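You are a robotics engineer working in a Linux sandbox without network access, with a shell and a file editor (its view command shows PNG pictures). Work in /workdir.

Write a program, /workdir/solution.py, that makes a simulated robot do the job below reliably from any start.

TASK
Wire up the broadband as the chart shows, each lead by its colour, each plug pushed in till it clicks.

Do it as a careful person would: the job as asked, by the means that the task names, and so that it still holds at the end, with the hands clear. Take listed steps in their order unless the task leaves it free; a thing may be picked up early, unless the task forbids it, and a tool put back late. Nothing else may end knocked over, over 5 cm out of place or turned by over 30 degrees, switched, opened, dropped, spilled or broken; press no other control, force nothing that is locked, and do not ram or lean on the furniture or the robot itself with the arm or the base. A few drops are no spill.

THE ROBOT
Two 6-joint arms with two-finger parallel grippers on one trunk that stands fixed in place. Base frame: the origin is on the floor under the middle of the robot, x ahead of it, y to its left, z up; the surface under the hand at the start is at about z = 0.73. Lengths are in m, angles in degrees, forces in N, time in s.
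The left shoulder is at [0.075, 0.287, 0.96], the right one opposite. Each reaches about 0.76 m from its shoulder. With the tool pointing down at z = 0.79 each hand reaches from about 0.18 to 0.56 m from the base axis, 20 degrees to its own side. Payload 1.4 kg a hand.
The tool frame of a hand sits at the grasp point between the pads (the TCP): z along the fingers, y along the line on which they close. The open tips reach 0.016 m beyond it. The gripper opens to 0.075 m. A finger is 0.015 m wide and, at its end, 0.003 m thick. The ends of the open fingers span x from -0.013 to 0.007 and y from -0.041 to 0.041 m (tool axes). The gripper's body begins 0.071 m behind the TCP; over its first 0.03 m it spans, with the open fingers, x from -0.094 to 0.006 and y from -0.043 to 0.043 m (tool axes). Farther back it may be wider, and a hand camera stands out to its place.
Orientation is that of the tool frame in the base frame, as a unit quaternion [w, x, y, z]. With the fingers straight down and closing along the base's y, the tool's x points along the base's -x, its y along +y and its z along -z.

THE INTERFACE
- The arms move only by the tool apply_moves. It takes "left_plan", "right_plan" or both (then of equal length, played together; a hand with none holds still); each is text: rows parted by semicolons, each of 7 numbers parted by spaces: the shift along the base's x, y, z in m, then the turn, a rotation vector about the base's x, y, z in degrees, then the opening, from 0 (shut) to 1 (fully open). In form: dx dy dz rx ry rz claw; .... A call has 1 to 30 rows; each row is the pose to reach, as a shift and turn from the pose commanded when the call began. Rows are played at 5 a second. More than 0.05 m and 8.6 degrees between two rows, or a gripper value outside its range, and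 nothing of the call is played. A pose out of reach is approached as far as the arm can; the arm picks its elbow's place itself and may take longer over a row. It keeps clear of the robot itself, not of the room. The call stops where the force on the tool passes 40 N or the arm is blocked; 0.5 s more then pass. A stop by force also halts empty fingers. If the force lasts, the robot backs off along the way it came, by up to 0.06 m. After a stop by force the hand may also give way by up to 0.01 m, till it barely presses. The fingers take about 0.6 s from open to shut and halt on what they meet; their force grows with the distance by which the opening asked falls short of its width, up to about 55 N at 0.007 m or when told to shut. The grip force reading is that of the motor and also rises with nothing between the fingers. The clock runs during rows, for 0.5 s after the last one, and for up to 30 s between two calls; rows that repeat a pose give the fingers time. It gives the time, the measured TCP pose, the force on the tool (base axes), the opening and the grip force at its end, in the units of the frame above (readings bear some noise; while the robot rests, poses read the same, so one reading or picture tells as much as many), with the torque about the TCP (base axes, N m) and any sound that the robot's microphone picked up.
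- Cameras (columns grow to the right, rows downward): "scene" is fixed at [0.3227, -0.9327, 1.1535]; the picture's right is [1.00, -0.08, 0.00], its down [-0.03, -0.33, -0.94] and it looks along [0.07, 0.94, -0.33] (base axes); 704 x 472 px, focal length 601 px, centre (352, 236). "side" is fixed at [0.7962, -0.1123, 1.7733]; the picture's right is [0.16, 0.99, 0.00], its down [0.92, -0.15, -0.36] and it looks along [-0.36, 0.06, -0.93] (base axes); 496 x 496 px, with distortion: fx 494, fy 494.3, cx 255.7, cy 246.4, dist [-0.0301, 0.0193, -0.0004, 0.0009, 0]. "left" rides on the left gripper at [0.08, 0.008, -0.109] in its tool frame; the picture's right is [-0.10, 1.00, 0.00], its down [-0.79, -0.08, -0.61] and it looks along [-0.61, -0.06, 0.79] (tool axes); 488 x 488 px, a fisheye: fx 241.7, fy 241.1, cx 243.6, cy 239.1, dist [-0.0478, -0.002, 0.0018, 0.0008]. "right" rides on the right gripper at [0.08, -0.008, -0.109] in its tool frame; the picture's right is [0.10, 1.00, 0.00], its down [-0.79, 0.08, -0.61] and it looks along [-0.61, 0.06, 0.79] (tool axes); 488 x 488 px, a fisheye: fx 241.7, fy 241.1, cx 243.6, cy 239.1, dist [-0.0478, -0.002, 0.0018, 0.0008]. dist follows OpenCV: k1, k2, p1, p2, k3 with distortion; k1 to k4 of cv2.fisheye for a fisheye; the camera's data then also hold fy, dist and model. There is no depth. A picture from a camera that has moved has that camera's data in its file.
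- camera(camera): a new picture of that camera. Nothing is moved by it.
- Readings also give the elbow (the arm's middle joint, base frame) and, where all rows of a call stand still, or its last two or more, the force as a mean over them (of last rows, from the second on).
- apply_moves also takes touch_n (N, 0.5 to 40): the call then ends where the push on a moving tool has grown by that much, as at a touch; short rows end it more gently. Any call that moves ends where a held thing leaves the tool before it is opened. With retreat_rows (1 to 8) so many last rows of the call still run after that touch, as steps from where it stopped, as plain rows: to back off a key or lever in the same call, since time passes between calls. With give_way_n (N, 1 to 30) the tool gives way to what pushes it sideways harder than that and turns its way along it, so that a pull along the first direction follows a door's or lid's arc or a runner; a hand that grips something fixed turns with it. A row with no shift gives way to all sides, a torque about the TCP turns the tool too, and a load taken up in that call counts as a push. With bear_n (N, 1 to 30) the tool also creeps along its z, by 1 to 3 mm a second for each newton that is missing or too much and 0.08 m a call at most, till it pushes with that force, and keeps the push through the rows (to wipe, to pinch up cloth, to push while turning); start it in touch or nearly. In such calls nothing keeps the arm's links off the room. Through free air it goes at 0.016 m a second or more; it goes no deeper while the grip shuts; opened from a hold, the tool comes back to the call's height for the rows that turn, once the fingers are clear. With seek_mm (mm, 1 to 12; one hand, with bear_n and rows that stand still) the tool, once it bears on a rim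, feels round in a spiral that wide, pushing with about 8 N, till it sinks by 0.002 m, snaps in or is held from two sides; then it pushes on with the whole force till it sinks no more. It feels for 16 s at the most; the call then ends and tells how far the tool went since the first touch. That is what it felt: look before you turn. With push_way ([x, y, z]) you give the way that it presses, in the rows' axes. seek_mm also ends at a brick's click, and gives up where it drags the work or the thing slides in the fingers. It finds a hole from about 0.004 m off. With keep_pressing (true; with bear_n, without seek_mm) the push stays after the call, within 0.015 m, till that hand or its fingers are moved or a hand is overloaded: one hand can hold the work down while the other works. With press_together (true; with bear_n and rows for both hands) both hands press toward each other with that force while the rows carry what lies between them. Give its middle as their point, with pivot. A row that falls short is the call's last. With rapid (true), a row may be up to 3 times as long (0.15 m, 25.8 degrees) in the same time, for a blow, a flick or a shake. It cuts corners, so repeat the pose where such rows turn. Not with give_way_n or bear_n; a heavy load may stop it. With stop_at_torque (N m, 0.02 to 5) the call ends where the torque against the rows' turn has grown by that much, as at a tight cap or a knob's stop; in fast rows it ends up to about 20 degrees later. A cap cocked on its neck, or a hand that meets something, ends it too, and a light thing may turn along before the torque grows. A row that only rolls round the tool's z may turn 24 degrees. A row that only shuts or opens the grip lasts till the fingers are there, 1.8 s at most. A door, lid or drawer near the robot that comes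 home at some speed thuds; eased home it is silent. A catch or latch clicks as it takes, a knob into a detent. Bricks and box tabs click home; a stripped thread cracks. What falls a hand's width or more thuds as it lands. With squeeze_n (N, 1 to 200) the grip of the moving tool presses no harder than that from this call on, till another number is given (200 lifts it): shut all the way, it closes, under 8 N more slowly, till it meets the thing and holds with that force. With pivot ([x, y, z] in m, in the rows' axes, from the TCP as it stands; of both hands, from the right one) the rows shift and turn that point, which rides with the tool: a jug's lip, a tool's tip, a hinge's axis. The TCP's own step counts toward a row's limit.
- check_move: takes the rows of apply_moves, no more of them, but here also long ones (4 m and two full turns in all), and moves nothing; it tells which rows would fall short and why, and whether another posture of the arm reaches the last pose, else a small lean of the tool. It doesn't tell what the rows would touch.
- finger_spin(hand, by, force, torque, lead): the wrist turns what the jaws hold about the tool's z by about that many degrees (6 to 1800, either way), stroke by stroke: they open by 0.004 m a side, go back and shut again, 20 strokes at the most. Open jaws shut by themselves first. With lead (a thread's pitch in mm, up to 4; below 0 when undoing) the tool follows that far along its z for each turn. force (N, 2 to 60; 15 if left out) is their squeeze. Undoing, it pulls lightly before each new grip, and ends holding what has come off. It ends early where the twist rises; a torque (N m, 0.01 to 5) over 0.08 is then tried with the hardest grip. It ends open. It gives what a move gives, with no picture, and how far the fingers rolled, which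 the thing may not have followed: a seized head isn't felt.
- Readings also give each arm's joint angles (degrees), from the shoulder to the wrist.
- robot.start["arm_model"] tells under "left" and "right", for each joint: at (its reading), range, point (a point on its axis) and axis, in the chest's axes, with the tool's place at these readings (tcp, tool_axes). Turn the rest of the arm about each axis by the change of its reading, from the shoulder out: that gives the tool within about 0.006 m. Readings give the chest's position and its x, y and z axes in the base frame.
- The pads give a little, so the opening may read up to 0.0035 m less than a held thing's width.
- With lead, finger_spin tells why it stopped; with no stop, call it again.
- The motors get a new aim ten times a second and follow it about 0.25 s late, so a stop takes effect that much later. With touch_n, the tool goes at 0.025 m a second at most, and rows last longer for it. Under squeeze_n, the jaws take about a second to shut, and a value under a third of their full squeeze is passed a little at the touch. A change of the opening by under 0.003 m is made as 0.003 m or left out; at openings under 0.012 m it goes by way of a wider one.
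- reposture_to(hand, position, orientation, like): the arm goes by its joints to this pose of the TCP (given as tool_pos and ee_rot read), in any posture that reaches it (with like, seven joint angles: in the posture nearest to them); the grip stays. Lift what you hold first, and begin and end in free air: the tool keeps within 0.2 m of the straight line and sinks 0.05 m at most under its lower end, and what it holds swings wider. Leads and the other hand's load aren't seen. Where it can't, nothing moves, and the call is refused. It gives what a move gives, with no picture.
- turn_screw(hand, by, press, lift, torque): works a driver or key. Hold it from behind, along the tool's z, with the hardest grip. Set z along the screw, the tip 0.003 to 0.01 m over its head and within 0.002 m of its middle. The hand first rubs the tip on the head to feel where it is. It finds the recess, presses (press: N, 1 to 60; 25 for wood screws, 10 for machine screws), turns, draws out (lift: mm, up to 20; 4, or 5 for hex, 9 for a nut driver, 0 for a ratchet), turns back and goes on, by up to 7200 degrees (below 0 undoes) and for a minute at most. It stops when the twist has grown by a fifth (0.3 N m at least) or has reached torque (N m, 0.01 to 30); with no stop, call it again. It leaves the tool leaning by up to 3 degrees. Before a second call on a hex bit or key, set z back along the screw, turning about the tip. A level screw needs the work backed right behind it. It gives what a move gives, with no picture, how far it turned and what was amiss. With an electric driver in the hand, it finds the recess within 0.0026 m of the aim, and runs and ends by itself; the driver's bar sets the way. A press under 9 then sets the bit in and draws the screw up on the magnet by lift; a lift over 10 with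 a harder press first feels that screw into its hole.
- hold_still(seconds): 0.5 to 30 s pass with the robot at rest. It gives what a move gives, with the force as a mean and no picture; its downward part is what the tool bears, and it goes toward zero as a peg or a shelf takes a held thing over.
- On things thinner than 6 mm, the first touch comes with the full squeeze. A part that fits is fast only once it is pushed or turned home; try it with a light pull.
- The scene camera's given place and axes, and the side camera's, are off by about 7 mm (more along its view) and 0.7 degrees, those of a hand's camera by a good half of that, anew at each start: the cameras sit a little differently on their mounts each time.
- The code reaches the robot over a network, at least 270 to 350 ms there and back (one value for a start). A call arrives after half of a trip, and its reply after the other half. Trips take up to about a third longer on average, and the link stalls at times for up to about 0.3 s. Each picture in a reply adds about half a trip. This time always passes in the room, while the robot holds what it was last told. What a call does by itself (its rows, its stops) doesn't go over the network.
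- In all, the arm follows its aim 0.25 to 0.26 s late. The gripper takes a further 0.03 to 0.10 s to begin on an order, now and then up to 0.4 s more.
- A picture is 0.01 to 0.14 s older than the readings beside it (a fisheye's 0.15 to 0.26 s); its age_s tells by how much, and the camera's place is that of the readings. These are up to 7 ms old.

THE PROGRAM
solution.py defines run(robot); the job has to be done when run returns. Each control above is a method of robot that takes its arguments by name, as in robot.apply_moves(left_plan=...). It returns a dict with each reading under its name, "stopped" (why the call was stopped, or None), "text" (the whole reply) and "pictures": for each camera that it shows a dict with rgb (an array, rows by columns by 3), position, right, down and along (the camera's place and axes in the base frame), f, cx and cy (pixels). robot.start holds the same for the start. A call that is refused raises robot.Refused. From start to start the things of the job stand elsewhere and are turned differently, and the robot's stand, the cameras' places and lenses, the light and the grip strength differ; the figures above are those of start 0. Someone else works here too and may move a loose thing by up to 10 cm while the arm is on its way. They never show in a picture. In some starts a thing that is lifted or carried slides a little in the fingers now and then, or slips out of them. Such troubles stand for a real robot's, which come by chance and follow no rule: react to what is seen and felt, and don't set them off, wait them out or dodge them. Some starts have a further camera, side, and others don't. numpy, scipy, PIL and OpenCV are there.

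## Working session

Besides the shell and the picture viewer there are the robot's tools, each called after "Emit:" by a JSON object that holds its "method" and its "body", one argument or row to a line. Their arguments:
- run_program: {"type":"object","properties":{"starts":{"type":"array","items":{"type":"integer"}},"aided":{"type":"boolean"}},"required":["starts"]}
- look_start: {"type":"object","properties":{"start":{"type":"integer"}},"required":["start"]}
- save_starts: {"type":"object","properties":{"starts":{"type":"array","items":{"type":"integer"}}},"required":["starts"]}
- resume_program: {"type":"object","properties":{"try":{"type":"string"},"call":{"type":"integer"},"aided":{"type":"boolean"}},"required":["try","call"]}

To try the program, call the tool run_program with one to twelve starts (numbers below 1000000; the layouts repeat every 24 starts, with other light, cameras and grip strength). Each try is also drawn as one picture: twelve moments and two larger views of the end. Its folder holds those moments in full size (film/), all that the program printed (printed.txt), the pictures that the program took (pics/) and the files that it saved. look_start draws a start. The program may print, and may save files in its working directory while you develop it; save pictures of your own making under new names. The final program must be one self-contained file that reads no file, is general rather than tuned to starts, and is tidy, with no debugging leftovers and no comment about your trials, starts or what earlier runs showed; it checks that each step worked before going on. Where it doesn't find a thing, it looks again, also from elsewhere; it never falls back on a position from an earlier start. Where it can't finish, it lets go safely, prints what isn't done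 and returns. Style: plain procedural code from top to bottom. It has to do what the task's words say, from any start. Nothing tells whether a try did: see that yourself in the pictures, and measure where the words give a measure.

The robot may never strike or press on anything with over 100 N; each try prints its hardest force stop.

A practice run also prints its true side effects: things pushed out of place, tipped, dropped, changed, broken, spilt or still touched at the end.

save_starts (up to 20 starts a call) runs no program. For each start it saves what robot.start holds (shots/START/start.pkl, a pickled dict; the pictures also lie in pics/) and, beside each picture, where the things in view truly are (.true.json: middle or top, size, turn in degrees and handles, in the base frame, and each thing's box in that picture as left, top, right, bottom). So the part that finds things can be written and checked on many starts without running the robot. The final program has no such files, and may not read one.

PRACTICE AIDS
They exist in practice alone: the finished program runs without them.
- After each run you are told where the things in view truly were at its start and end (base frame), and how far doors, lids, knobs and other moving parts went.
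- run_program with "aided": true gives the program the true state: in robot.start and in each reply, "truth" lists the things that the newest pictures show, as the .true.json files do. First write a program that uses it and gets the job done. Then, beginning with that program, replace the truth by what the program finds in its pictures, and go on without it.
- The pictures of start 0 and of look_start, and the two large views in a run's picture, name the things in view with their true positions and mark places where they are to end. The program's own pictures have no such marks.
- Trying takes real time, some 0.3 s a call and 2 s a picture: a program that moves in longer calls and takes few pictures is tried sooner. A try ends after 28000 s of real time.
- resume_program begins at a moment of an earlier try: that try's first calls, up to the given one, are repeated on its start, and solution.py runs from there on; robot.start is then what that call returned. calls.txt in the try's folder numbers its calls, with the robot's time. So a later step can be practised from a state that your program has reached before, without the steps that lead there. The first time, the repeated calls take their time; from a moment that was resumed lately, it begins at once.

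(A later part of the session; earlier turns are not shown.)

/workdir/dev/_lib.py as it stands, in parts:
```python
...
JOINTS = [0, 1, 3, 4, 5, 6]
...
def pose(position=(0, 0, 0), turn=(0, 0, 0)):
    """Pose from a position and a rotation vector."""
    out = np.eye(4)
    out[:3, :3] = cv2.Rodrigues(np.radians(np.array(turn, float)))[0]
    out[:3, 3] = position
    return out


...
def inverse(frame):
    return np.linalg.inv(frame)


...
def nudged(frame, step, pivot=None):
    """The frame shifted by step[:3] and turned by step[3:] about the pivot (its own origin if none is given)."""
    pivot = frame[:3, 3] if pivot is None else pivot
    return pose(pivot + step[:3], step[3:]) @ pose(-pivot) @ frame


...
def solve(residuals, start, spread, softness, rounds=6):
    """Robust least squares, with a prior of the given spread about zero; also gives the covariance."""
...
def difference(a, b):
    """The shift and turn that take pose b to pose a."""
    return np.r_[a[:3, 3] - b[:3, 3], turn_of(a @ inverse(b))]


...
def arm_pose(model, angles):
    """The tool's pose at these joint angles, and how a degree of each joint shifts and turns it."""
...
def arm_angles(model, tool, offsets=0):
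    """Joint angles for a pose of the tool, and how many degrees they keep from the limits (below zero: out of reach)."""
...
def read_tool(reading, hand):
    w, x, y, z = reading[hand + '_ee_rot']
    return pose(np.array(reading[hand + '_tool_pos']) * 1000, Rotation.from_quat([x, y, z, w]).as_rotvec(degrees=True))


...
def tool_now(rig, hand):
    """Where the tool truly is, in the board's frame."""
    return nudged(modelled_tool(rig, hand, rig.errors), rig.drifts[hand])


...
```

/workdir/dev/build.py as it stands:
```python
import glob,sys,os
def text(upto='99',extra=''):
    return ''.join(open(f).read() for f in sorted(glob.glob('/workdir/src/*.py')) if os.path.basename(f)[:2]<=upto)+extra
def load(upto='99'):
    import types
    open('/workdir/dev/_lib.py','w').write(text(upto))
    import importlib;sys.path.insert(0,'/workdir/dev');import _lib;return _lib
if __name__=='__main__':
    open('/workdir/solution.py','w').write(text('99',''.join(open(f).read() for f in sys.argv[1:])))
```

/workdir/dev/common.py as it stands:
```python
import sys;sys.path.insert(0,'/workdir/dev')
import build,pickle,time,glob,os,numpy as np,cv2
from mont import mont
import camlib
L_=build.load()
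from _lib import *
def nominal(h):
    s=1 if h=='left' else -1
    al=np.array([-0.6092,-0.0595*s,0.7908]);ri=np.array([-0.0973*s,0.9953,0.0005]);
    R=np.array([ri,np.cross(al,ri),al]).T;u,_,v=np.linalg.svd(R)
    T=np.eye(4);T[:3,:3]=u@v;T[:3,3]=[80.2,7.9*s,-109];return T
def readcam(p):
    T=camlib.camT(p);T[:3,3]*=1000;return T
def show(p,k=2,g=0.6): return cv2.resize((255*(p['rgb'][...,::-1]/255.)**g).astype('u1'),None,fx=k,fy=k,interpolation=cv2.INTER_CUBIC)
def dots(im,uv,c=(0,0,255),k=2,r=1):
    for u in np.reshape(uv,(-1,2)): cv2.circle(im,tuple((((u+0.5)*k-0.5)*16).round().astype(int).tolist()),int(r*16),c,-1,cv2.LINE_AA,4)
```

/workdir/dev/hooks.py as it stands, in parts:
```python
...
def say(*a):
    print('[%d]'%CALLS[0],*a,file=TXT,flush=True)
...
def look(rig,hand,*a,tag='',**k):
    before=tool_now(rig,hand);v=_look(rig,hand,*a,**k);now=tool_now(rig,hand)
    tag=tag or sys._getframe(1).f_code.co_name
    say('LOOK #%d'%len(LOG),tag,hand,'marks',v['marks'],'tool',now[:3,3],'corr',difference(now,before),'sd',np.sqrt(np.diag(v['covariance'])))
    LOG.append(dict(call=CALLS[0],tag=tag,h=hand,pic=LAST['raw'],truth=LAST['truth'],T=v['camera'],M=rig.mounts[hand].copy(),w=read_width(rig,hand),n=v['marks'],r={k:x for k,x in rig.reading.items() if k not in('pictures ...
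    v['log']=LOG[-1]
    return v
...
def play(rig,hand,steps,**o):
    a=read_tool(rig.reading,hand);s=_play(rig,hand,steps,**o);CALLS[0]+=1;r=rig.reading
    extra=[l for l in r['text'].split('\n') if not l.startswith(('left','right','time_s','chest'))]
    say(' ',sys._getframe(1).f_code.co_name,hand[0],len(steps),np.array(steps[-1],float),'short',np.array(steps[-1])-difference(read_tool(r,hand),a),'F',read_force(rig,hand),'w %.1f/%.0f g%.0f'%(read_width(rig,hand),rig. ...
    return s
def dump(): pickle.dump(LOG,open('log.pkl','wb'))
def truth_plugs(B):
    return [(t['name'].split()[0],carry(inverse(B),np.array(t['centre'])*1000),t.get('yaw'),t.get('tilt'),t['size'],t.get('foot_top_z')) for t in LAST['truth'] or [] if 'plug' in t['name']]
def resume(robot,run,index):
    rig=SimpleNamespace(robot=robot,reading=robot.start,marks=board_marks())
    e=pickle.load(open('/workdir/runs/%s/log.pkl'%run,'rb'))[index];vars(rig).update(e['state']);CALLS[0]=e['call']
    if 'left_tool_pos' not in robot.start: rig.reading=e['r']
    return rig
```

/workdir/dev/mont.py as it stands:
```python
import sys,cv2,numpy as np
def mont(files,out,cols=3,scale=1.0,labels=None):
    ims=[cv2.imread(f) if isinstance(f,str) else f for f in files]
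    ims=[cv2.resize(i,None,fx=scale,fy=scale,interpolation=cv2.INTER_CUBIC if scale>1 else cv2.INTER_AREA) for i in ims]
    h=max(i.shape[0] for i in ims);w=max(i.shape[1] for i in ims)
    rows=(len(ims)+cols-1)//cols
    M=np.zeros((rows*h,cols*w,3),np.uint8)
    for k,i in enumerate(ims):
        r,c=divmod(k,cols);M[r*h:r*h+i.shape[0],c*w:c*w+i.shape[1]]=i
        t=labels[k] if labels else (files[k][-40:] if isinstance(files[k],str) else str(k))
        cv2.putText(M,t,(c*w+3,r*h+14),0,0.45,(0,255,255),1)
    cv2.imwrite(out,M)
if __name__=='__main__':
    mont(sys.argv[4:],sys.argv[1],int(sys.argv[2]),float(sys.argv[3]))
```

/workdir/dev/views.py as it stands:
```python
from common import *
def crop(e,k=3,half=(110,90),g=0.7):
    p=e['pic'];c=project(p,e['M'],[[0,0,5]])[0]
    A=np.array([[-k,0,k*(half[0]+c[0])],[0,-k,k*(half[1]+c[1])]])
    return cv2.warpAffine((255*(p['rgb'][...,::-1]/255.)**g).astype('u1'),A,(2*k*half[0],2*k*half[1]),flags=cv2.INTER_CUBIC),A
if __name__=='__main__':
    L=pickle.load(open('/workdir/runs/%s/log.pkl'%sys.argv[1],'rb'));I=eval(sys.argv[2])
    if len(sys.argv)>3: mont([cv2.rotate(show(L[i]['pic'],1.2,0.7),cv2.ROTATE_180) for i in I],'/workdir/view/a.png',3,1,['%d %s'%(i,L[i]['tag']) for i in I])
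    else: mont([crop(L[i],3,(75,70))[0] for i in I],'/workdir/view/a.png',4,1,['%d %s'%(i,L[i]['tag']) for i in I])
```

```bash
cd /workdir; cut -c1-260 runs/012_start1/log.txt
```

```text
[56] [ 1.   -0.01 -0.06] [ 0.03  0.   -0.02] [-0.03 -0.12 -0.27 -1.34  0.1  -0.  ] [-0.02  0.18 -0.31  0.13 -0.01 -0.01]
[57]   to l 7 [26.1  -1.29 13.66 -0.45 -5.17  0.26] short [21.8  -1.39 13.46 -0.7  -4.69  0.31] F [-5.8 -0.4  2.5] w 14.0/0 g50  
[57]   d,f 4 3 meanF [-4.97  0.1   1.77] [-0.07, -0.04, 0.0] moved [ 4.3   0.1   0.2   0.25 -0.47 -0.05] dq [-0.17 -0.15 -1.24 -3.3   0.15  0.14] tau [-0.23 -0.04 -1.34 -0.92  0.12 -0.04]
[58] LOOK #0 to left marks 10 tool [-32.35 319.82  59.24] corr [-0.79  0.03 -0.18 -0.11  0.17  0.01] sd [0.39 0.25 0.25 0.06 0.15 0.11]
[58]    truth (array([-20.4, 320. ,  45. ]), -90.0, 92)
[59]   to l 7 [22.14 -1.02 15.71 -0.45 -5.17  0.28] short [19.74 -0.92 15.31 -0.34 -4.95  0.31] F [-7.   0.1 -0.3] w 14.0/0 g51  
[59]   d,f 5 6 meanF [-6.46 -0.3   0.2 ] [-0.03, -0.04, -0.04] moved [ 6.7   0.    0.6   0.14 -0.69 -0.08] dq [-0.19 -0.53 -1.95 -7.09  0.53  0.22] tau [-0.54 -1.01 -2.34 -1.38  0.21  0.  ]
[60] LOOK #1 to left marks 10 tool [-31.17 319.98  59.29] corr [-1.2   0.21 -0.44 -0.01  0.24 -0.12] sd [0.38 0.25 0.26 0.06 0.16 0.11]
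[60]    truth (array([-19.4, 320. ,  45. ]), -90.0, 92)
[61]   to l 7 [21.01 -0.78 17.49 -0.46 -5.17  0.3 ] short [18.81 -1.08 16.69 -0.52 -5.03  0.52] F [-9.2 -0.1 -0.7] w 14.0/0 g50  
[61]   d,f 6 9 meanF [-9.69  0.03  1.07] [-0.03, -0.12, -0.01] moved [ 8.9   0.3   1.4   0.2  -0.83 -0.3 ] dq [ -0.21  -0.9   -2.57 -11.18   0.81   0.4 ] tau [-0.53 -1.1  -3.24 -1.96  0.18 -0.01]
[62] LOOK #2 to left marks 10 tool [-29.89 319.98  59.3 ] corr [-0.91 -0.35 -0.85  0.07  0.24  0.06] sd [0.38 0.25 0.25 0.06 0.15 0.12]
[62]    truth (array([-18.4, 320. ,  45. ]), -90.0, 92)
[63]   to l 7 [19.72 -0.53 19.17 -0.46 -5.17  0.32] short [17.92 -0.13 19.47 -0.25 -4.69  0.02] F [-10.8  -0.7  -0.4] w 14.0/0 g50  
[63]   d,f 7 12 meanF [-10.39  -0.08   0.13] [-0.01, 0.23, -0.06] moved [10.7  -0.1   1.1  -0.01 -1.31 -0.01] dq [ -0.33  -1.18  -3.79 -14.37   1.09   0.08] tau [-0.68 -2.01 -4.12 -2.54  0.26  0.04]
[64] LOOK #3 to left marks 10 tool [-28.62 319.91  59.13] corr [-0.49  0.31  0.01  0.06  0.07 -0.1 ] sd [0.38 0.25 0.25 0.06 0.16 0.11]
[64]    truth (array([-16.4, 320. ,  45. ]), -90.0, 92)
[65]   to l 7 [18.29 -0.27 20.72 -0.47 -5.16  0.34] short [19.19  0.13 21.62 -0.57 -5.89  0.66] F [ 1.6  0.4 -2.1] w 14.0/0 g50  ['heard: snap', 'stops so far: 1', 'stopped in row 7 (left hand): the arm was blocked; the commanded pose is now the measured one']
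[65]   d,f 8 15 meanF [-13.64  -0.04   0.34] [0.08, 0.28, 0.01] moved [ 9.8  -0.5   0.2   0.09 -0.58 -0.33] dq [ -0.55  -1.75  -4.11 -19.46   1.47   0.36] tau [-0.78 -2.56 -5.35 -3.33  0.21  0.02]
[66] LOOK #4 to left marks 9 tool [-26.17 320.13  59.33] corr [ 3.28  0.66  1.28 -0.   -0.5   0.22] sd [0.38 0.28 0.27 0.07 0.16 0.12]
[66]    truth (array([-14.4, 320. ,  45. ]), -90.0, 92)
[67]   to l 15 [-98.38   3.8  -87.35   2.28  25.83  -1.51] short [-92.48   5.2  -81.05   0.96  19.92  -1.3 ] F [-6.8  2.  27. ] w 14.0/0 g50  ['stops so far: 1']
[67]   d,f 9 0 meanF [-6.47  1.98 26.69] [-0.25, -0.74, 0.03] moved [ 3.9  -1.9  -6.1   1.39  5.33 -0.55] dq [-0.45 -2.82  5.55 -8.14 -0.38  0.37] tau [ 0.59 11.6   5.49  0.93 -0.3  -0.03]
[68] LOOK #5 to left marks 1 tool [-31.56 318.52  51.79] corr [ 0.  0.  0. -0.  0.  0.] sd [1.3  1.1  1.09 0.27 0.34 0.39]
[68]    truth (array([-14.4, 320. ,  45. ]), -90.0, 92)
[69]   to l 7 [-30.67   1.88 -15.62   0.58   6.89  -0.31] short [-36.47   1.88 -23.32   0.78   7.26  -0.62] F [0.8 1.2 3.2] w 14.0/0 g50  ['stops so far: 2', 'stopped in row 6 (left hand): the arm was blocked; the commanded pose is now the measured one']
[69]   d,f 9 -4 meanF [-11.01   2.99  33.88] [-0.27, 0.08, 0.0] moved [ 9.7  -1.9   1.6   1.18  4.97 -0.25] dq [-0.21 -2.35  8.63 -4.38 -0.76  0.08] tau [ 0.78 13.49  5.19 -0.44 -0.29  0.04]
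[70] LOOK #6 to left marks 11 tool [-24.81 319.47  59.42] corr [ 1.02  0.85 -0.15 -0.09 -0.21  0.22] sd [0.35 0.24 0.25 0.06 0.16 0.11]
[70]    truth (array([-14.4, 320. ,  45. ]), -90.0, 92)
[71]   to l 7 [30.67 -1.88 15.62 -0.58 -6.89  0.31] short [29.27 -2.18 15.12 -0.33 -6.67  0.26] F [-3.2  0.4  1. ] w 14.0/0 g50  ['stops so far: 2']
[71]   d,f 9 0 meanF [-4.53  0.32  1.31] [-0.08, 0.11, 0.0] moved [11.1  -1.6   2.1   0.93  4.75 -0.2 ] dq [-0.25 -2.82  7.65 -9.64 -0.18  0.07] tau [-0.11 -0.3  -1.41 -1.07  0.11 -0.02]
[72] LOOK #7 to left marks 11 tool [-24.85 319.54  59.47] corr [-1.42 -0.27 -0.52  0.11  0.22 -0.09] sd [0.35 0.24 0.25 0.06 0.16 0.11]
[72]    truth (array([-14.4, 320. ,  45. ]), -90.0, 92)
[73]   set_grip l 2 [0. 0. 0. 0. 0. 0.] short [ 0.1  -0.2  -0.5  -0.   -0.11 -0.  ] F [-1.  -0.3 -0.1] w 30.0/30 g0  ['stops so far: 2']
[74]   run l 8 [-60.   0.  20.   0.   0.   0.] short [-19.1    1.7   -2.2    0.19  -0.48   0.16] F [ 1.7 -0.9 -0.9] w 30.0/30 g0  ['stops so far: 2']
[75] LOOK #8 run left marks 14 tool [-64.93 318.54  82.55] corr [ 1.13  1.16  0.95  0.05 -0.34  0.15] sd [0.45 0.27 0.35 0.06 0.17 0.11]
[75]    truth (array([-14.4, 320. ,  46. ]), -90.0, 91)
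```

```bash
cd /workdir && cat > dev/t_k3.py <<'E'
from common import *
np.set_printoptions(precision=2, suppress=True, linewidth=220)
L=pickle.load(open('/workdir/runs/012_start1/log.pkl','rb'));m=L[0]['state']['models']['left']
Q=[np.array(e['r']['left_joint angles'])[JOINTS] for e in L]
for e,q in zip(L,Q): print(e['call'],q,e['r']['time_s'])
T=arm_pose(m,Q[4])[0]
c=nudged(T,np.array([-98.38,3.8,-87.35,2.28,25.83,-1.51]));print(arm_angles(m,c)[0]-Q[5],difference(c,arm_pose(m,Q[5])[0]))
c=nudged(c,np.array([-30.67,1.88,-15.62,0.58,6.89,-0.31]));print(arm_angles(m,c)[0]-Q[5],difference(c,arm_pose(m,Q[5])[0]))
print(L[4]['r']['text']);print(L[6]['r']['text'])
E
cd dev && python t_k3.py; cat ../runs/012_start1/printed.txt | cut -c1-200 | tail
```

```text
58 [  7.8  39.3 102.9   6.1  94.2   5.5] 73.4
60 [  7.7  39.5 102.5   6.   94.1   5.4] 76.3
62 [  7.6  39.7 102.    6.2  94.1   5.2] 79.3
64 [  7.6  39.8 102.1   5.5  94.1   5.5] 82.2
66 [  7.7  40.2 101.3   6.7  94.    5.2] 85.8
68 [ 8.1 43.2 95.4 15.6 94.4  5.2] 90.4
70 [ 8.  43.2 93.4 17.2 94.4  5.5] 93.0
72 [ 7.9 43.2 93.3 17.1 94.2  5.5] 95.9
75 [  8.7  33.4 104.2  16.6  94.3   6.3] 100.7
[ 0.38  9.09  3.34  7.45 -1.92 -0.27] [-91.81   5.07 -80.41   1.09  19.94  -1.15]
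[ 0.6  12.08  3.26 11.43 -2.37 -0.33] [-122.48    6.95  -96.03    1.66   26.84   -1.43]
time_s: 85.8
left_tool_pos: [0.5357, 0.2435, 0.7799]
left_ee_rot: [0.276, 0.011, 0.961, 0.002]
left_contact_force: [1.6, 0.4, -2.1]
left_mean force: [-13.64, -0.04, 0.34]
left_torque: [0.08, 0.28, 0.01]
left_grip_width: 0.014
left_grip_force: 50.5
left_joint angles: [7.7, 40.2, 0.0, 101.3, 6.7, 94.0, 5.2]
left_elbow: [0.249, 0.275, 1.162]
right_tool_pos: [0.356, -0.3804, 0.9344]
right_ee_rot: [0.238, 0.015, 0.971, -0.017]
right_contact_force: [0.4, -0.5, 0.6]
right_mean force: [-0.07, -0.06, -0.36]
right_torque: [-0.01, 0.0, 0.0]
right_grip_width: 0.0749
right_grip_force: 0.0
right_joint angles: [-16.1, -6.8, 0.0, 122.9, 36.7, 84.8, -13.2]
right_elbow: [0.0488, -0.2972, 1.222]
left joints allow a turn about the tool's z of: [120.0, -110.0]
chest position: [-0.0, 0.0, 0.96]
chest axes: [[1.0, 0.0, -0.0001], [0.0, 1.0, 0.0], [0.0001, 0.0, 1.0]]
heard: snap
stops so far: 1
stopped in row 7 (left hand): the arm was blocked; the commanded pose is now the measured one
time_s: 93.0
left_tool_pos: [0.5356, 0.2421, 0.7813]
left_ee_rot: [0.229, 0.013, 0.973, 0.011]
left_contact_force: [0.8, 1.2, 3.2]
left_mean force: [-11.01, 2.99, 33.88]
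left_torque: [-0.27, 0.08, 0.0]
left_grip_width: 0.014
left_grip_force: 49.9
left_joint angles: [8.0, 43.2, 0.0, 93.4, 17.2, 94.4, 5.5]
left_elbow: [0.2591, 0.272, 1.1529]
right_tool_pos: [0.356, -0.3804, 0.9345]
right_ee_rot: [0.238, 0.015, 0.971, -0.017]
right_contact_force: [0.4, -0.3, 0.2]
right_mean force: [-0.25, -0.31, -0.43]
right_torque: [-0.01, 0.01, 0.0]
right_grip_width: 0.0749
right_grip_force: 0.1
right_joint angles: [-16.1, -6.8, 0.0, 122.9, 36.7, 84.8, -13.2]
right_elbow: [0.0488, -0.2972, 1.222]
left joints allow a turn about the tool's z of: [120.0, -110.0]
chest position: [-0.0001, 0.0, 0.9599]
chest axes: [[1.0, 0.0, 0.0001], [0.0, 1.0, 0.0], [-0.0001, 0.0, 1.0]]
stops so far: 2
stopped in row 6 (left hand): the arm was blocked; the commanded pose is now the measured one
```

```bash
cd /workdir && cat > dev/e5.py <<'E'
TB=pose((561.4,-80,730))
def tell(colour,near):
    t=[x for x in truth_plugs(TB) if x[0]==colour]
    if t: say('   truth',min(t,key=lambda x:np.linalg.norm(x[1]-near))[1:4])
K=np.array([80,80,80,10,10,10.])
def run(robot):
    rig=resume(robot,'007_start1',8);h='left';m=rig.models[h]
    try:
        ang=lambda: np.array(rig.reading['left_joint angles'])[JOINTS]
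        q0=ang();T0,J=arm_pose(m,q0);base=read_tool(rig.reading,h)
        t=tool_now(rig,h);way=(T0@inverse(t))[:3,0];lever=(T0@inverse(t))[:3,:3]@([0,320,46]-t[:3,3])/1000
        per_n=np.degrees((J[:3].T@way*0.18/np.pi+J[3:].T@np.cross(lever,way))/K);per_mm=np.linalg.solve(J,np.r_[way,0,0,0])
        qc=q0.copy()
        def to(d,fs,**o):
            nonlocal qc
            G=[q0+d*per_mm+f*per_n for f in fs];t0=rig.reading['time_s']
            s=play(rig,h,[difference(arm_pose(m,g)[0],arm_pose(m,qc)[0]) for g in G],**o);qc=G[-1] if not s else ang()
            r=rig.reading;q=ang();J=arm_pose(m,q)[1];F=np.array(r.get('left_mean force',r['left_contact_force']))
            say('  d,f',d,list(fs),'t',r['time_s']-t0,'meanF',F,r['left_torque'],'moved',difference(read_tool(r,h),base),'dq',qc-q)
            return s or 'snap' in r['text']
        to(8,range(0,29))
        look(rig,h);tell('red',[0,320,46])
        to(10,[0,5,10,15,20,25,25,25,25,25,25,25,25,25])
        to(10,[0,4,8,12,12,12,12,12,12,12,12,12,12,12,12,12,12,12,12,12])
        to(10,[13]*12)
        to(10,[14]*12)
        to(10,[15]*12)
        to(10,[16]*12 if np.abs(qc-ang()).max()>5 else [0,4,8,12,16,16,16,16,16,16,16])
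        to(10,[12,8,4,0,0] if np.abs(qc-ang()).max()>5 else [0,0])
        to(10,[0,4,8,12,16,20,24,24,24,24,24,24,24,24,24,24,24],bear_n=24,push_way=list(way))
        look(rig,h);tell('red',[0,320,46])
    except Exception: say(traceback.format_exc())
    dump()
E
python dev/build.py dev/hooks.py dev/e5.py
```

```text
(no output)
```

Emit:
{"method": "resume_program", "body": {
  "try": "runs/007_start1",
  "call": 56,
  "aided": true
}}

```text
start 1: the program ran to its end; ended at 79 s after 3 calls; force stops 0; side effects: net red lead a is still touched; picture: runs/013_start1/film.png
truly, at the start (base frame, m): yellow lead middle [0.351, -0.116, 0.732]; yellow plug middle [0.423, -0.005, 0.736], turned -54.0 degrees; yellow plug middle [0.479, -0.083, 0.736], turned -54.0 degrees; blue lead middle [0.321, 0.086, 0.732]; blue plug middle [0.436, 0.151, 0.736], turned -82.0 degrees; blue plug middle [0.45, 0.056, 0.736], turned -82.0 degrees; black lead middle [0.337, -0.332, 0.733]; black plug middle [0.449, -0.27, 0.736], turned -85.0 degrees; black plug middle [0.466, -0.366, 0.736], turned -85.0 degrees; red lead middle [0.32, 0.262, 0.732]; red plug middle [0.449, 0.29, 0.736], turned -99.0 degrees; red plug middle [0.433, 0.195, 0.736], turned -99.0 degrees; white lead middle [0.361, -0.282, 0.732]; white plug middle [0.482, -0.232, 0.735], turned -89.0 degrees; white plug middle [0.482, -0.328, 0.734], turned -89.0 degrees
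truly, at the end (base frame, m): yellow lead middle [0.351, -0.116, 0.732]; yellow plug middle [0.423, -0.005, 0.736], turned -54.0 degrees; yellow plug middle [0.479, -0.083, 0.736], turned -54.0 degrees; blue lead middle [0.321, 0.086, 0.732]; blue plug middle [0.436, 0.151, 0.736], turned -82.0 degrees; blue plug middle [0.45, 0.056, 0.736], turned -82.0 degrees; black lead middle [0.337, -0.332, 0.733]; black plug middle [0.449, -0.27, 0.736], turned -85.0 degrees; black plug middle [0.466, -0.366, 0.736], turned -85.0 degrees; red lead middle [0.386, 0.26, 0.742]; red plug middle [0.547, 0.24, 0.775], turned -90.0 degrees; red plug middle [0.434, 0.194, 0.736], turned -95.0 degrees; white lead middle [0.361, -0.282, 0.732]; white plug middle [0.482, -0.232, 0.735], turned -89.0 degrees; white plug middle [0.482, -0.328, 0.734], turned -89.0 degrees; thumb nut middle [0.33, -0.65, 0.741], turned -90.0 degrees
```

```bash
cd /workdir && cut -c1-330 runs/013_start1/log.txt
```

```text
[57]   to l 29 [163.14  -2.2  191.04  -4.42 -48.19   3.17] short [153.84  -1.5  190.64  -4.57 -47.86   3.72] F [-2.2 -0.5 -1.8] w 14.0/0 g50  ['heard: snap', 'stops so far: 1', 'stopped in row 28 (left hand): the arm was blocked; the commanded pose is now the measured one']
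[57]   d,f 8 [0, 1, 2, 3, 4, 5, 6, 7, 8, 9, 10, 11, 12, 13, 14, 15, 16, 17, 18, 19, 20, 21, 22, 23, 24, 25, 26, 27, 28] t 6.5 meanF [-2.2 -0.5 -1.8] [0.05, 0.26, 0.0] moved [ 9.3  -0.7   0.4   0.15 -0.33 -0.55] dq [0. 0. 0. 0. 0. 0.]
[58] LOOK #0 run left marks 10 tool [-26.25 320.06  59.37] corr [ 0.28  0.98 -0.3  -0.05 -0.06  0.21] sd [0.37 0.25 0.25 0.06 0.16 0.11]
[58]    truth (array([-14.4, 320. ,  45. ]), -90.0, 92)
[58] Traceback (most recent call last):
  File "solution.py", line 835, in run
    to(10,[0,5,10,15,20,25,25,25,25,25,25,25,25,25])
    ~~^^^^^^^^^^^^^^^^^^^^^^^^^^^^^^^^^^^^^^^^^^^^^^
  File "solution.py", line 829, in to
    s=play(rig,h,[difference(arm_pose(m,g)[0],arm_pose(m,qc)[0]) for g in G],**o);qc=G[-1] if not s else ang()
  File "solution.py", line 801, in play
    a=read_tool(rig.reading,hand);s=_play(rig,hand,steps,**o);CALLS[0]+=1;r=rig.reading
                                    ~~~~~^^^^^^^^^^^^^^^^^^^^
  File "solution.py", line 713, in play
    rig.reading = rig.robot.apply_moves(**{hand + '_plan': plan}, **options)
                  ~~~~~~~~~~~~~~~~~~~~~^^^^^^^^^^^^^^^^^^^^^^^^^^^^^^^^^^^^^
           ~~~~~~~~~~~~^^
Refused: row 2 steps farther than a row can; nothing moved
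```

```bash
cd /workdir && python - <<'E'
s=open('dev/e5.py').read()
a=s.index("        to(8,range(0,29))");b=s.index("    except Exception")
s=s[:a]+'''        def clear():
            f=np.dot(qc-q0-10*per_mm,per_n)/np.dot(per_n,per_n)
            if f>2: to(10,list(np.arange(f-3,0,-3))+[0,0,0])
        to(8,list(range(0,23))+[20,17,14,11,8,4,0]);clear()
        look(rig,h);tell('red',[0,320,46])
        to(10,[0,4,8,12,16,20,24,24,24,24,24,24,24,24,24]);clear()
        to(10,[0,4,8,12]+[12]*15);clear()
        to(10,[0,4,8,12]+[14]*15);clear()
        to(10,[0,4,8,12]+[16]*15);clear()
        to(10,list(range(0,41,2)));clear()
        to(10,list(range(0,41,4))+list(range(36,-1,-4)));clear()
        to(10,list(range(0,27,2)));clear()
        to(10,[0,4,8,12,16,20,24,24,24,24,24,24,24,24,24,24,24],bear_n=24,push_way=list(way))
        look(rig,h);tell('red',[0,320,46])
'''+s[b:]
open('dev/e5.py','w').write(s)
E
python dev/build.py dev/hooks.py dev/e5.py
```

```text
(no output)
```

Emit:
{"method": "resume_program", "body": {
  "try": "runs/007_start1",
  "call": 56,
  "aided": true
}}

```text
start 1: the program ran to its end; ended at 115 s after 14 calls; force stops 2, the hardest at 40 N; side effects: net red lead a is still touched; picture: runs/014_start1/film.png
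truly, at the start (base frame, m): yellow lead middle [0.351, -0.116, 0.732]; yellow plug middle [0.423, -0.005, 0.736], turned -54.0 degrees; yellow plug middle [0.479, -0.083, 0.736], turned -54.0 degrees; blue lead middle [0.321, 0.086, 0.732]; blue plug middle [0.436, 0.151, 0.736], turned -82.0 degrees; blue plug middle [0.45, 0.056, 0.736], turned -82.0 degrees; black lead middle [0.337, -0.332, 0.733]; black plug middle [0.449, -0.27, 0.736], turned -85.0 degrees; black plug middle [0.466, -0.366, 0.736], turned -85.0 degrees; red lead middle [0.32, 0.262, 0.732]; red plug middle [0.449, 0.29, 0.736], turned -99.0 degrees; red plug middle [0.433, 0.195, 0.736], turned -99.0 degrees; white lead middle [0.361, -0.282, 0.732]; white plug middle [0.482, -0.232, 0.735], turned -89.0 degrees; white plug middle [0.482, -0.328, 0.734], turned -89.0 degrees
truly, at the end (base frame, m): yellow lead middle [0.351, -0.116, 0.732]; yellow plug middle [0.423, -0.005, 0.736], turned -54.0 degrees; yellow plug middle [0.479, -0.083, 0.736], turned -54.0 degrees; blue lead middle [0.321, 0.086, 0.732]; blue plug middle [0.436, 0.151, 0.736], turned -82.0 degrees; blue plug middle [0.45, 0.056, 0.736], turned -82.0 degrees; black lead middle [0.337, -0.332, 0.733]; black plug middle [0.449, -0.27, 0.736], turned -85.0 degrees; black plug middle [0.466, -0.366, 0.736], turned -85.0 degrees; red lead middle [0.386, 0.26, 0.744]; red plug middle [0.546, 0.24, 0.777], turned -90.0 degrees; red plug middle [0.434, 0.194, 0.736], turned -95.0 degrees; white lead middle [0.361, -0.282, 0.732]; white plug middle [0.482, -0.232, 0.735], turned -89.0 degrees; white plug middle [0.482, -0.328, 0.734], turned -89.0 degrees; thumb nut middle [0.33, -0.65, 0.741], turned -90.0 degrees
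```

```bash
cd /workdir && sed 's/np.float64//g' runs/014_start1/log.txt | cut -c1-330; cat runs/014_start1/printed.txt | tail -3 | cut -c1-300
```

```text
[57]   to l 30 [ 7.9  -0.09 -0.53  0.   -0.   -0.  ] short [-1.6  -0.09 -0.23 -0.31  0.69  0.27] F [-5.7  0.   1.8] w 14.0/0 g50  ['heard: snap']
[57]   d,f 8 [0, 1, 2, 3, 4, 5, 6, 7, 8, 9, 10, 11, 12, 13, 14, 15, 16, 17, 18, 19, 20, 21, 22, 20, 17, 14, 11, 8, 4, 0] t 7.099999999999994 meanF [-5.7  0.   1.8] [-0.03, -0.03, 0.01] moved [ 9.5   0.   -0.3   0.31 -0.69 -0.27] dq [-0.03  0.11 -0.35  1.03 -0.07  0.49]
[58] LOOK #0 run left marks 10 tool [-26.2  320.03  59.21] corr [ 0.16  0.26  0.19 -0.17  0.05 -0.04] sd [0.37 0.25 0.25 0.06 0.16 0.11]
[58]    truth (array([-14.4, 320. ,  45. ]), -90.0, 92)
[59]   to l 15 [143.5   -3.05 157.41  -3.71 -41.31   2.63] short [143.5   -2.55 156.21  -3.28 -42.01   2.75] F [-1.2 -0.5 -1.7] w 14.0/0 g50  ['stops so far: 1', 'stopped in row 11 (left hand): the arm was blocked; the commanded pose is now the measured one']
[59]   d,f 10 [0, 4, 8, 12, 16, 20, 24, 24, 24, 24, 24, 24, 24, 24, 24] t 3.6000000000000085 meanF [-23.04  -0.86  -1.66] [0.07, 0.24, -0.05] moved [ 9.5  -0.5   0.9  -0.13  0.   -0.39] dq [0. 0. 0. 0. 0. 0.]
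[60]   to l 19 [ 82.25  -3.69  65.39  -1.69 -20.62   1.58] short [ 77.85  -3.59  64.89  -1.88 -19.31   1.05] F [-14.2   0.    3.2] w 14.0/0 g50  ['stops so far: 1']
[60]   d,f 10 [0, 4, 8, 12, 12, 12, 12, 12, 12, 12, 12, 12, 12, 12, 12, 12, 12, 12, 12] t 4.599999999999994 meanF [-14.27   0.73   3.01] [-0.02, 0.09, -0.07] moved [13.9  -0.6   1.4   0.07 -1.31  0.14] dq [ -0.38  -1.25  -3.61 -14.68   0.97  -0.06]
[61]   to l 7 [-81.97   3.45 -66.61   1.8   20.67  -1.17] short [-78.07   3.65 -65.51   1.66  19.94  -0.73] F [ 0.  -0.7  1.5] w 14.0/0 g50  ['stops so far: 1']
[61]   d,f 10 [(9.000000000000002), (6.000000000000002), (3.0000000000000018), (1.7763568394002505e-15), 0, 0, 0] t 2.299999999999997 meanF [-0.77 -0.08  0.7 ] [0.04, 0.13, -0.04] moved [10.   -0.8   0.3   0.2  -0.58 -0.3 ] dq [-0.16  0.36 -0.56  0.79 -0.08  0.16]
[62]   to l 19 [ 93.69  -3.66  80.3   -2.11 -24.11   1.39] short [ 89.39  -3.96  78.9   -2.   -23.53   1.06] F [-18.2   0.2   3.9] w 14.0/0 g50  ['stops so far: 1']
[62]   d,f 10 [0, 4, 8, 12, 14, 14, 14, 14, 14, 14, 14, 14, 14, 14, 14, 14, 14, 14, 14] t 4.6000000000000085 meanF [-17.7    1.04   2.86] [-0.05, 0.26, -0.05] moved [14.3  -0.5   1.7   0.1  -1.17  0.03] dq [ -0.55  -1.59  -3.75 -17.66   1.16   0.14]
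[63]   to l 7 [-93.69   3.66 -80.3    2.11  24.11  -1.39] short [-89.69   3.66 -79.2    2.    23.28  -1.07] F [-3.   0.5  1.6] w 14.0/0 g50  ['stops so far: 1']
[63]   d,f 10 [(11.000000000000002), (8.000000000000002), (5.000000000000002), (2.0000000000000018), 0, 0, 0] t 2.299999999999997 meanF [-2.2   0.48  1.42] [0.01, 0.06, -0.02] moved [10.3  -0.5   0.6   0.2  -0.33 -0.3 ] dq [-0.06  0.26 -0.26  0.39  0.02  0.36]
[64]   to l 19 [104.74  -3.76  94.62  -2.42 -27.55   1.62] short [ 99.84  -3.56  93.22  -2.65 -26.57   1.21] F [-20.9   1.3   3.8] w 14.0/0 g50  ['stops so far: 1']
[64]   d,f 10 [0, 4, 8, 12, 16, 16, 16, 16, 16, 16, 16, 16, 16, 16, 16, 16, 16, 16, 16] t 4.700000000000003 meanF [-21.28   1.64   3.39] [-0.09, 0.1, -0.12] moved [15.2  -0.7   2.    0.43 -1.31  0.12] dq [ -0.72  -1.92  -4.09 -20.44   0.95   0.03]
[65]   to l 8 [-104.74    3.76  -94.62    2.42   27.55   -1.62] short [-99.74   3.46 -92.82   2.76  26.93  -1.17] F [-1.7 -0.4  0.8] w 14.0/0 g50  ['stops so far: 1']
[65]   d,f 10 [(13.0), (10.0), (7.0), (4.0), (1.0), 0, 0, 0] t 2.3999999999999915 meanF [-1.71 -0.36  0.92] [0.05, 0.07, -0.01] moved [10.2  -0.4   0.2   0.09 -0.69 -0.33] dq [-0.06  0.36 -0.76  1.09  0.02  0.36]
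[66]   to l 21 [174.5    3.91 300.5   -6.59 -68.79   4.92] short [176.3    4.31 299.7   -6.85 -69.84   4.96] F [-3.1 -0.6 -0.5] w 14.0/0 g50  ['stops so far: 2', 'stopped in row 15 (left hand): the arm was blocked; the commanded pose is now the measured one']
[66]   d,f 10 [0, 2, 4, 6, 8, 10, 12, 14, 16, 18, 20, 22, 24, 26, 28, 30, 32, 34, 36, 38, 40] t 3.8000000000000114 meanF [-3.1 -0.6 -0.5] [0.04, 0.2, -0.02] moved [ 8.4  -0.8   1.    0.35  0.36 -0.38] dq [0. 0. 0. 0. 0. 0.]
[67]   to l 21 [ 1.53  0.1  -1.57 -0.23 -0.41  0.38] short [ 0.93  0.2  -1.47 -0.25 -0.08  0.49] F [-1.6 -0.2 -0.1] w 14.0/0 g50  ['stops so far: 3, the hardest at 40 N', 'stopped in row 8 (left hand): the force on the tool passed its limit at 40 N (the readings are from after the stop); the commanded pose is now the measured on
[67]   d,f 10 [0, 4, 8, 12, 16, 20, 24, 28, 32, 36, 40, 36, 32, 28, 24, 20, 16, 12, 8, 4, 0] t 2.3999999999999915 meanF [-1.6 -0.2 -0.1] [0.06, 0.2, 0.0] moved [ 9.   -0.9   0.9   0.38  0.03 -0.49] dq [0. 0. 0. 0. 0. 0.]
[68]   to l 14 [149.7   -1.84 173.14  -4.48 -44.85   3.2 ] short [149.4   -1.54 173.04  -4.37 -45.07   3.23] F [-1.2 -0.1 -1. ] w 14.0/0 g50  ['stops so far: 4, the hardest at 40 N', 'stopped in row 14 (left hand): the force on the tool passed its limit at 40 N (the readings are from after the stop); the commanded pose is now th
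[68]   d,f 10 [0, 2, 4, 6, 8, 10, 12, 14, 16, 18, 20, 22, 24, 26] t 3.4000000000000057 meanF [-1.2 -0.1 -1. ] [0.03, 0.18, 0.0] moved [ 9.3  -1.2   1.    0.27  0.25 -0.52] dq [0. 0. 0. 0. 0. 0.]
[69]   to l 17 [141.55  -2.73 155.84  -4.03 -41.42   2.93] short [141.55  -3.03 153.34  -4.29 -44.61   2.84] F [-2.8  0.8 -0.5] w 14.0/0 g50 {'bear_n': 24, 'push_way': [(0.9980084738194889), (-0.014684675744909248), (-0.06134780276512628)]} ['stops so far: 5, the hardest at 40 N', 'stopped in row 9 (left hand): the arm was block
[69]   d,f 10 [0, 4, 8, 12, 16, 20, 24, 24, 24, 24, 24, 24, 24, 24, 24, 24, 24] t 2.5999999999999943 meanF [-33.96   1.53   8.16] [-0.12, -0.02, -0.02] moved [ 9.3  -0.9   3.5   0.51  3.45 -0.44] dq [0. 0. 0. 0. 0. 0.]
[70] LOOK #1 run left marks 11 tool [-26.01 319.66  61.5 ] corr [ 0.05  0.57 -0.57  0.27  0.07  0.24] sd [0.36 0.25 0.26 0.06 0.17 0.11]
[70]    truth (array([-15.4, 320. ,  47. ]), -90.0, 88)
```

```bash
cd /workdir/dev && python - <<'E'
import pickle
L=pickle.load(open('/workdir/runs/011_start1/log.pkl','rb'))
print([(i,e['tag'],e.get('colour')) for i,e in enumerate(L) if e['tag'] in('lifted','close')])
E
python views.py 011_start1 "[i for i,e in enumerate(L) if e['tag']=='before'][:12]"
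```

```text
[(8, 'lifted', 'red'), (10, 'close', 'red'), (17, 'lifted', 'yellow'), (19, 'close', 'yellow'), (20, 'close', 'yellow'), (27, 'lifted', 'black'), (29, 'close', 'black'), (30, 'close', 'black'), (37, 'lifted', 'white'), (39, 'close', 'white'), (46, 'lifted', 'red'), (48, 'close', 'red'), (49, 'close', 'red'), (56, 'lifted', 'blue'), (58, 'close', 'blue'), (59, 'close', 'blue'), (67, 'lifted', 'yellow'), (69, 'close', 'yellow'), (70, 'close', 'yellow'), (77, 'lifted', 'white'), (79, 'close', 'white'), (80, 'close', 'white'), (88, 'lifted', 'black'), (90, 'close', 'black'), (91, 'close', 'black'), (99, 'lifted', 'blue'), (101, 'close', 'blue'), (102, 'close', 'blue')]
```

View /workdir/view/a.png

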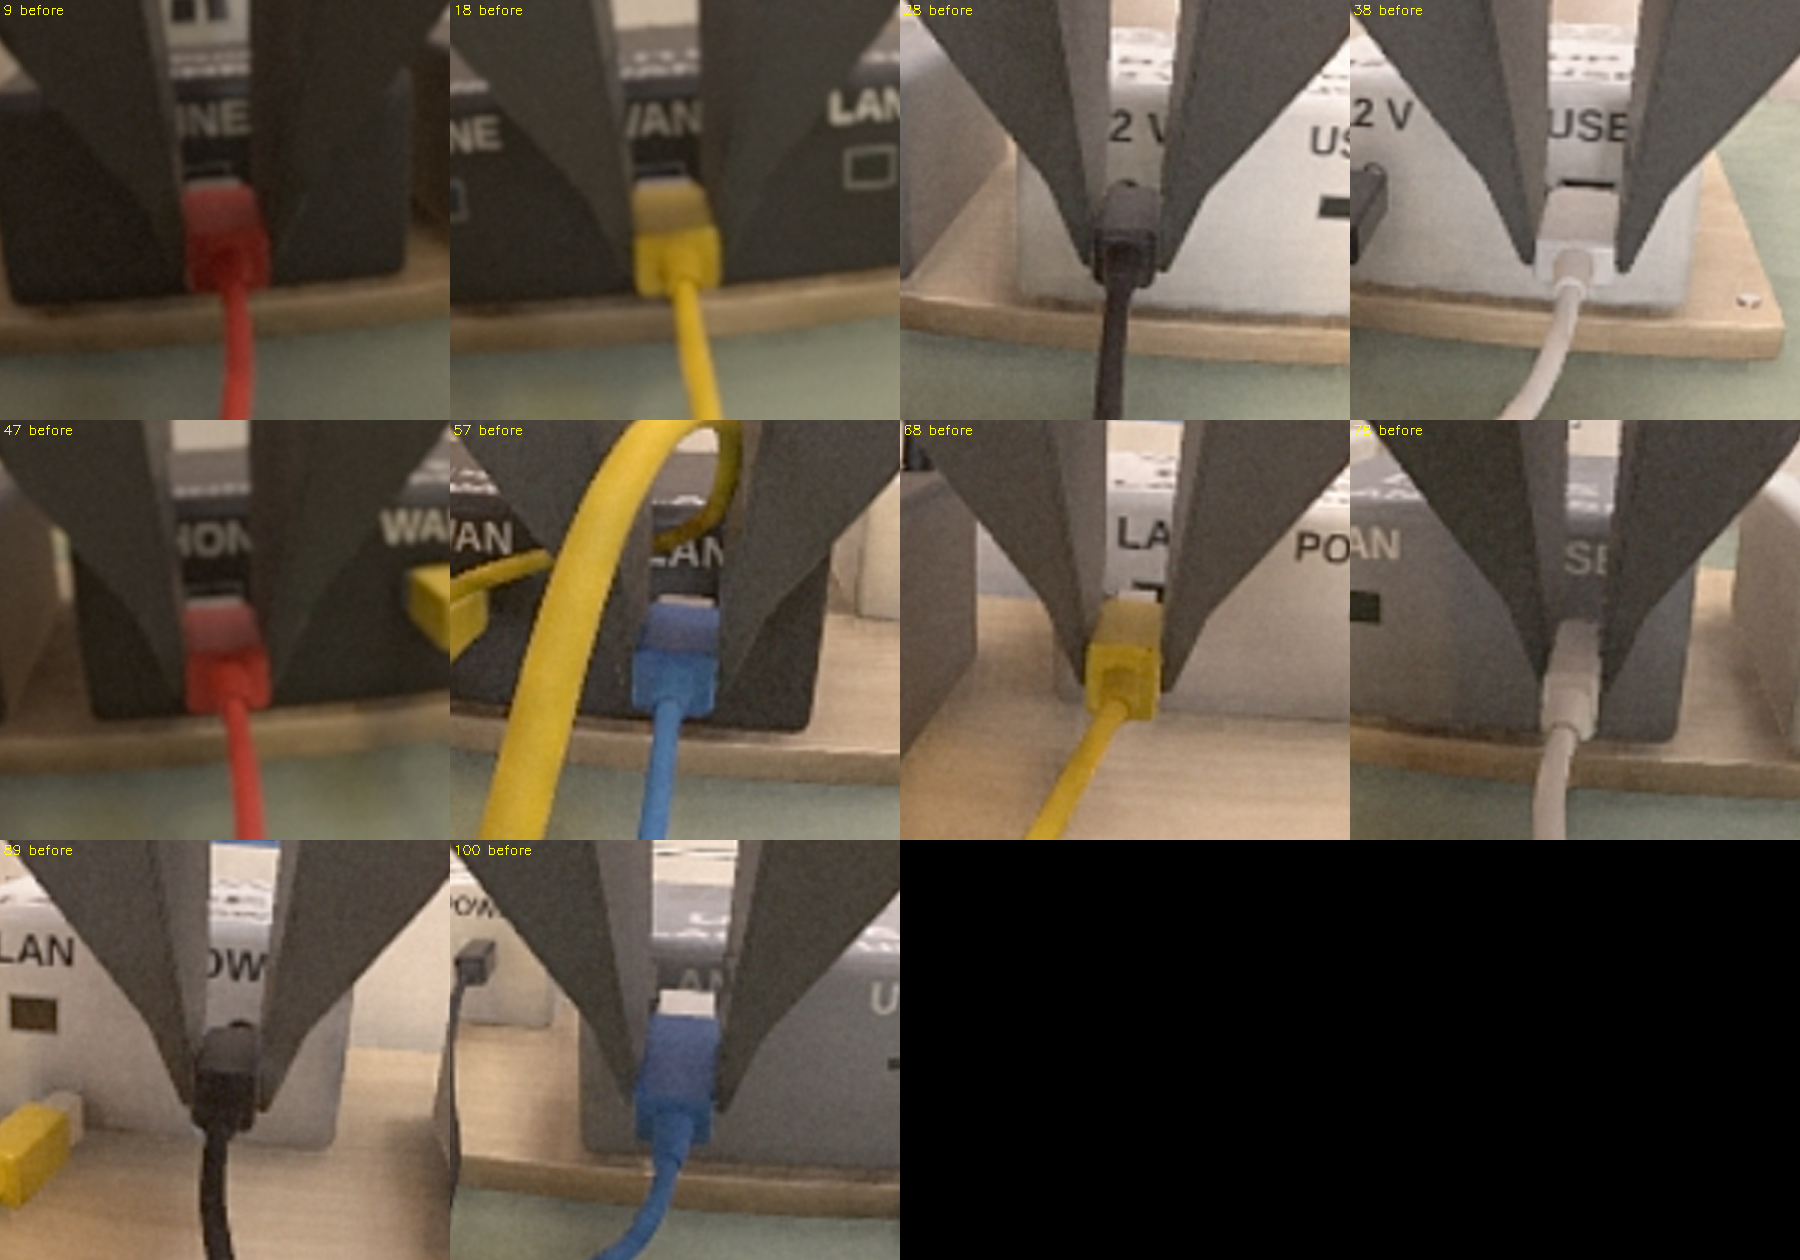

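```bash
cd /workdir/dev && python - <<'E'
import pickle,numpy as np
np.set_printoptions(precision=0,suppress=True)
for run,B in (('011_start1',(561.3,-80)),('011_start7',None)):
    L=pickle.load(open('/workdir/runs/%s/log.pkl'%run,'rb'))
    if B is None:
        b=np.array([560,-40])+L[5]['state']['errors'][:2];B=(round((b[0]-11.3)/50)*50+11.3,round((b[1]-20)/50)*50+20)
    print(run,B)
    if run=='011_start1': print(L[5]['truth'][:3])
    for i,e in enumerate(L):
        if e['tag']=='above':
            print(i,e['h'],e.get('colour'),e.get('sock'),[(np.array(t['centre'])*1000-[*B,730],t.get('yaw'),t.get('tilt')) for t in e['truth'] if 'plug' in t['name'] and t['name'].startswith(e.get('colour') or 'x')])
E
```

```text
011_start1 (561.3, -80)
[{'name': 'yellow lead', 'centre': [0.351, -0.116, 0.732], 'corners': [[0.276, -0.13, 0.732], [0.322, -0.185, 0.732], [0.46, -0.097, 0.736], [0.404, -0.019, 0.736]], 'top_z': 0.736}, {'name': 'yellow plug', 'centre': [0.423, -0.005, 0.736], 'size': [0.015, 0.013, 0.051], 'yaw': -54.0, 'tilt': 90, 'foot_top_z': [0.73, 0.743]}, {'name': 'yellow plug', 'centre': [0.479, -0.083, 0.736], 'size': [0.015, 0.013, 0.051], 'yaw': -54.0, 'tilt': 90, 'foot_top_z': [0.73, 0.743]}]
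4 left red ('TELEPHONE', 'LINE') [(array([-112.,  370.,    6.]), -99.0, 90), (array([-128.,  275.,    6.]), -99.0, 90)]
13 left yellow ('ROUTER', 'WAN') [(array([-138.,   75.,    6.]), -54.0, 90), (array([-82.,  -3.,   6.]), -54.0, 90)]
23 right black ('BACKUP', '12 V') [(array([-112., -190.,    6.]), -85.0, 90), (array([ -95., -286.,    6.]), -85.0, 90)]
33 right white ('BACKUP', 'USB') [(array([ -79., -152.,    5.]), -89.0, 90), (array([ -79., -248.,    4.]), -89.0, 90)]
42 left red ('ROUTER', 'PHONE') [(array([-19., 320.,  46.]), -89.0, 89), (array([-128.,  274.,    6.]), -96.0, 90)]
52 right blue ('ROUTER', 'LAN') [(array([-125.,  231.,    6.]), -82.0, 90), (array([-111.,  136.,    6.]), -82.0, 90)]
62 right None None []
63 right yellow ('FIBRE', 'LAN') [(array([-19., 144.,  47.]), -86.0, 88), (array([-27., -76.,   7.]), -129.0, 90)]
73 right white ('DRIVE', 'USB') [(array([ -20., -347.,   48.]), -91.0, 86), (array([ -76., -259.,    6.]), 85.0, 90)]
83 right None None []
84 right black ('FIBRE', 'POWER') [(array([ -94., -175.,    6.]), -47.0, 90), (array([ -22., -292.,   43.]), -88.0, 97)]
94 right None None []
95 right blue ('DRIVE', 'LAN') [(array([-123.,  231.,    6.]), -66.0, 90), (array([-20.,  85.,  46.]), -86.0, 90)]
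011_start7 (561.3, 20)
4 left red ('TELEPHONE', 'LINE') [(array([-86., 424.,   6.]), -87.0, 90), (array([-81., 328.,   6.]), -87.0, 90)]
14 left yellow ('ROUTER', 'WAN') [(array([-86.,  71.,   6.]), -98.0, 90), (array([-98., -24.,   6.]), -98.0, 90)]
23 right black ('BACKUP', '12 V') [(array([-171., -266.,    6.]), -56.0, 90), (array([-117., -346.,    6.]), -56.0, 90)]
32 right white ('BACKUP', 'USB') [(array([ -84., -135.,    5.]), -81.0, 90), (array([ -69., -230.,    4.]), -81.0, 90)]
42 left None None []
43 left red ('ROUTER', 'PHONE') [(array([-19., 320.,  47.]), -90.0, 88), (array([-79., 326.,   6.]), -64.0, 90)]
53 left blue ('ROUTER', 'LAN') [(array([-131.,  232.,    6.]), -73.0, 90), (array([-103.,  140.,    6.]), -73.0, 90)]
63 left None None []
64 left yellow ('FIBRE', 'LAN') [(array([-20., 144.,  47.]), -85.0, 88), (array([-43., -99.,   7.]), -144.0, 90)]
74 right white ('DRIVE', 'USB') [(array([ -41., -318.,    5.]), 108.0, 89), (array([ -67., -237.,    4.]), 98.0, 90)]
84 right black ('FIBRE', 'POWER') [(array([-171., -266.,    6.]), -58.0, 90), (array([ -22., -292.,   44.]), -89.0, 96)]
94 left blue ('DRIVE', 'LAN') [(array([-129.,  233.,    6.]), -64.0, 90), (array([-28.,  86.,  13.]), -85.0, 98)]
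```

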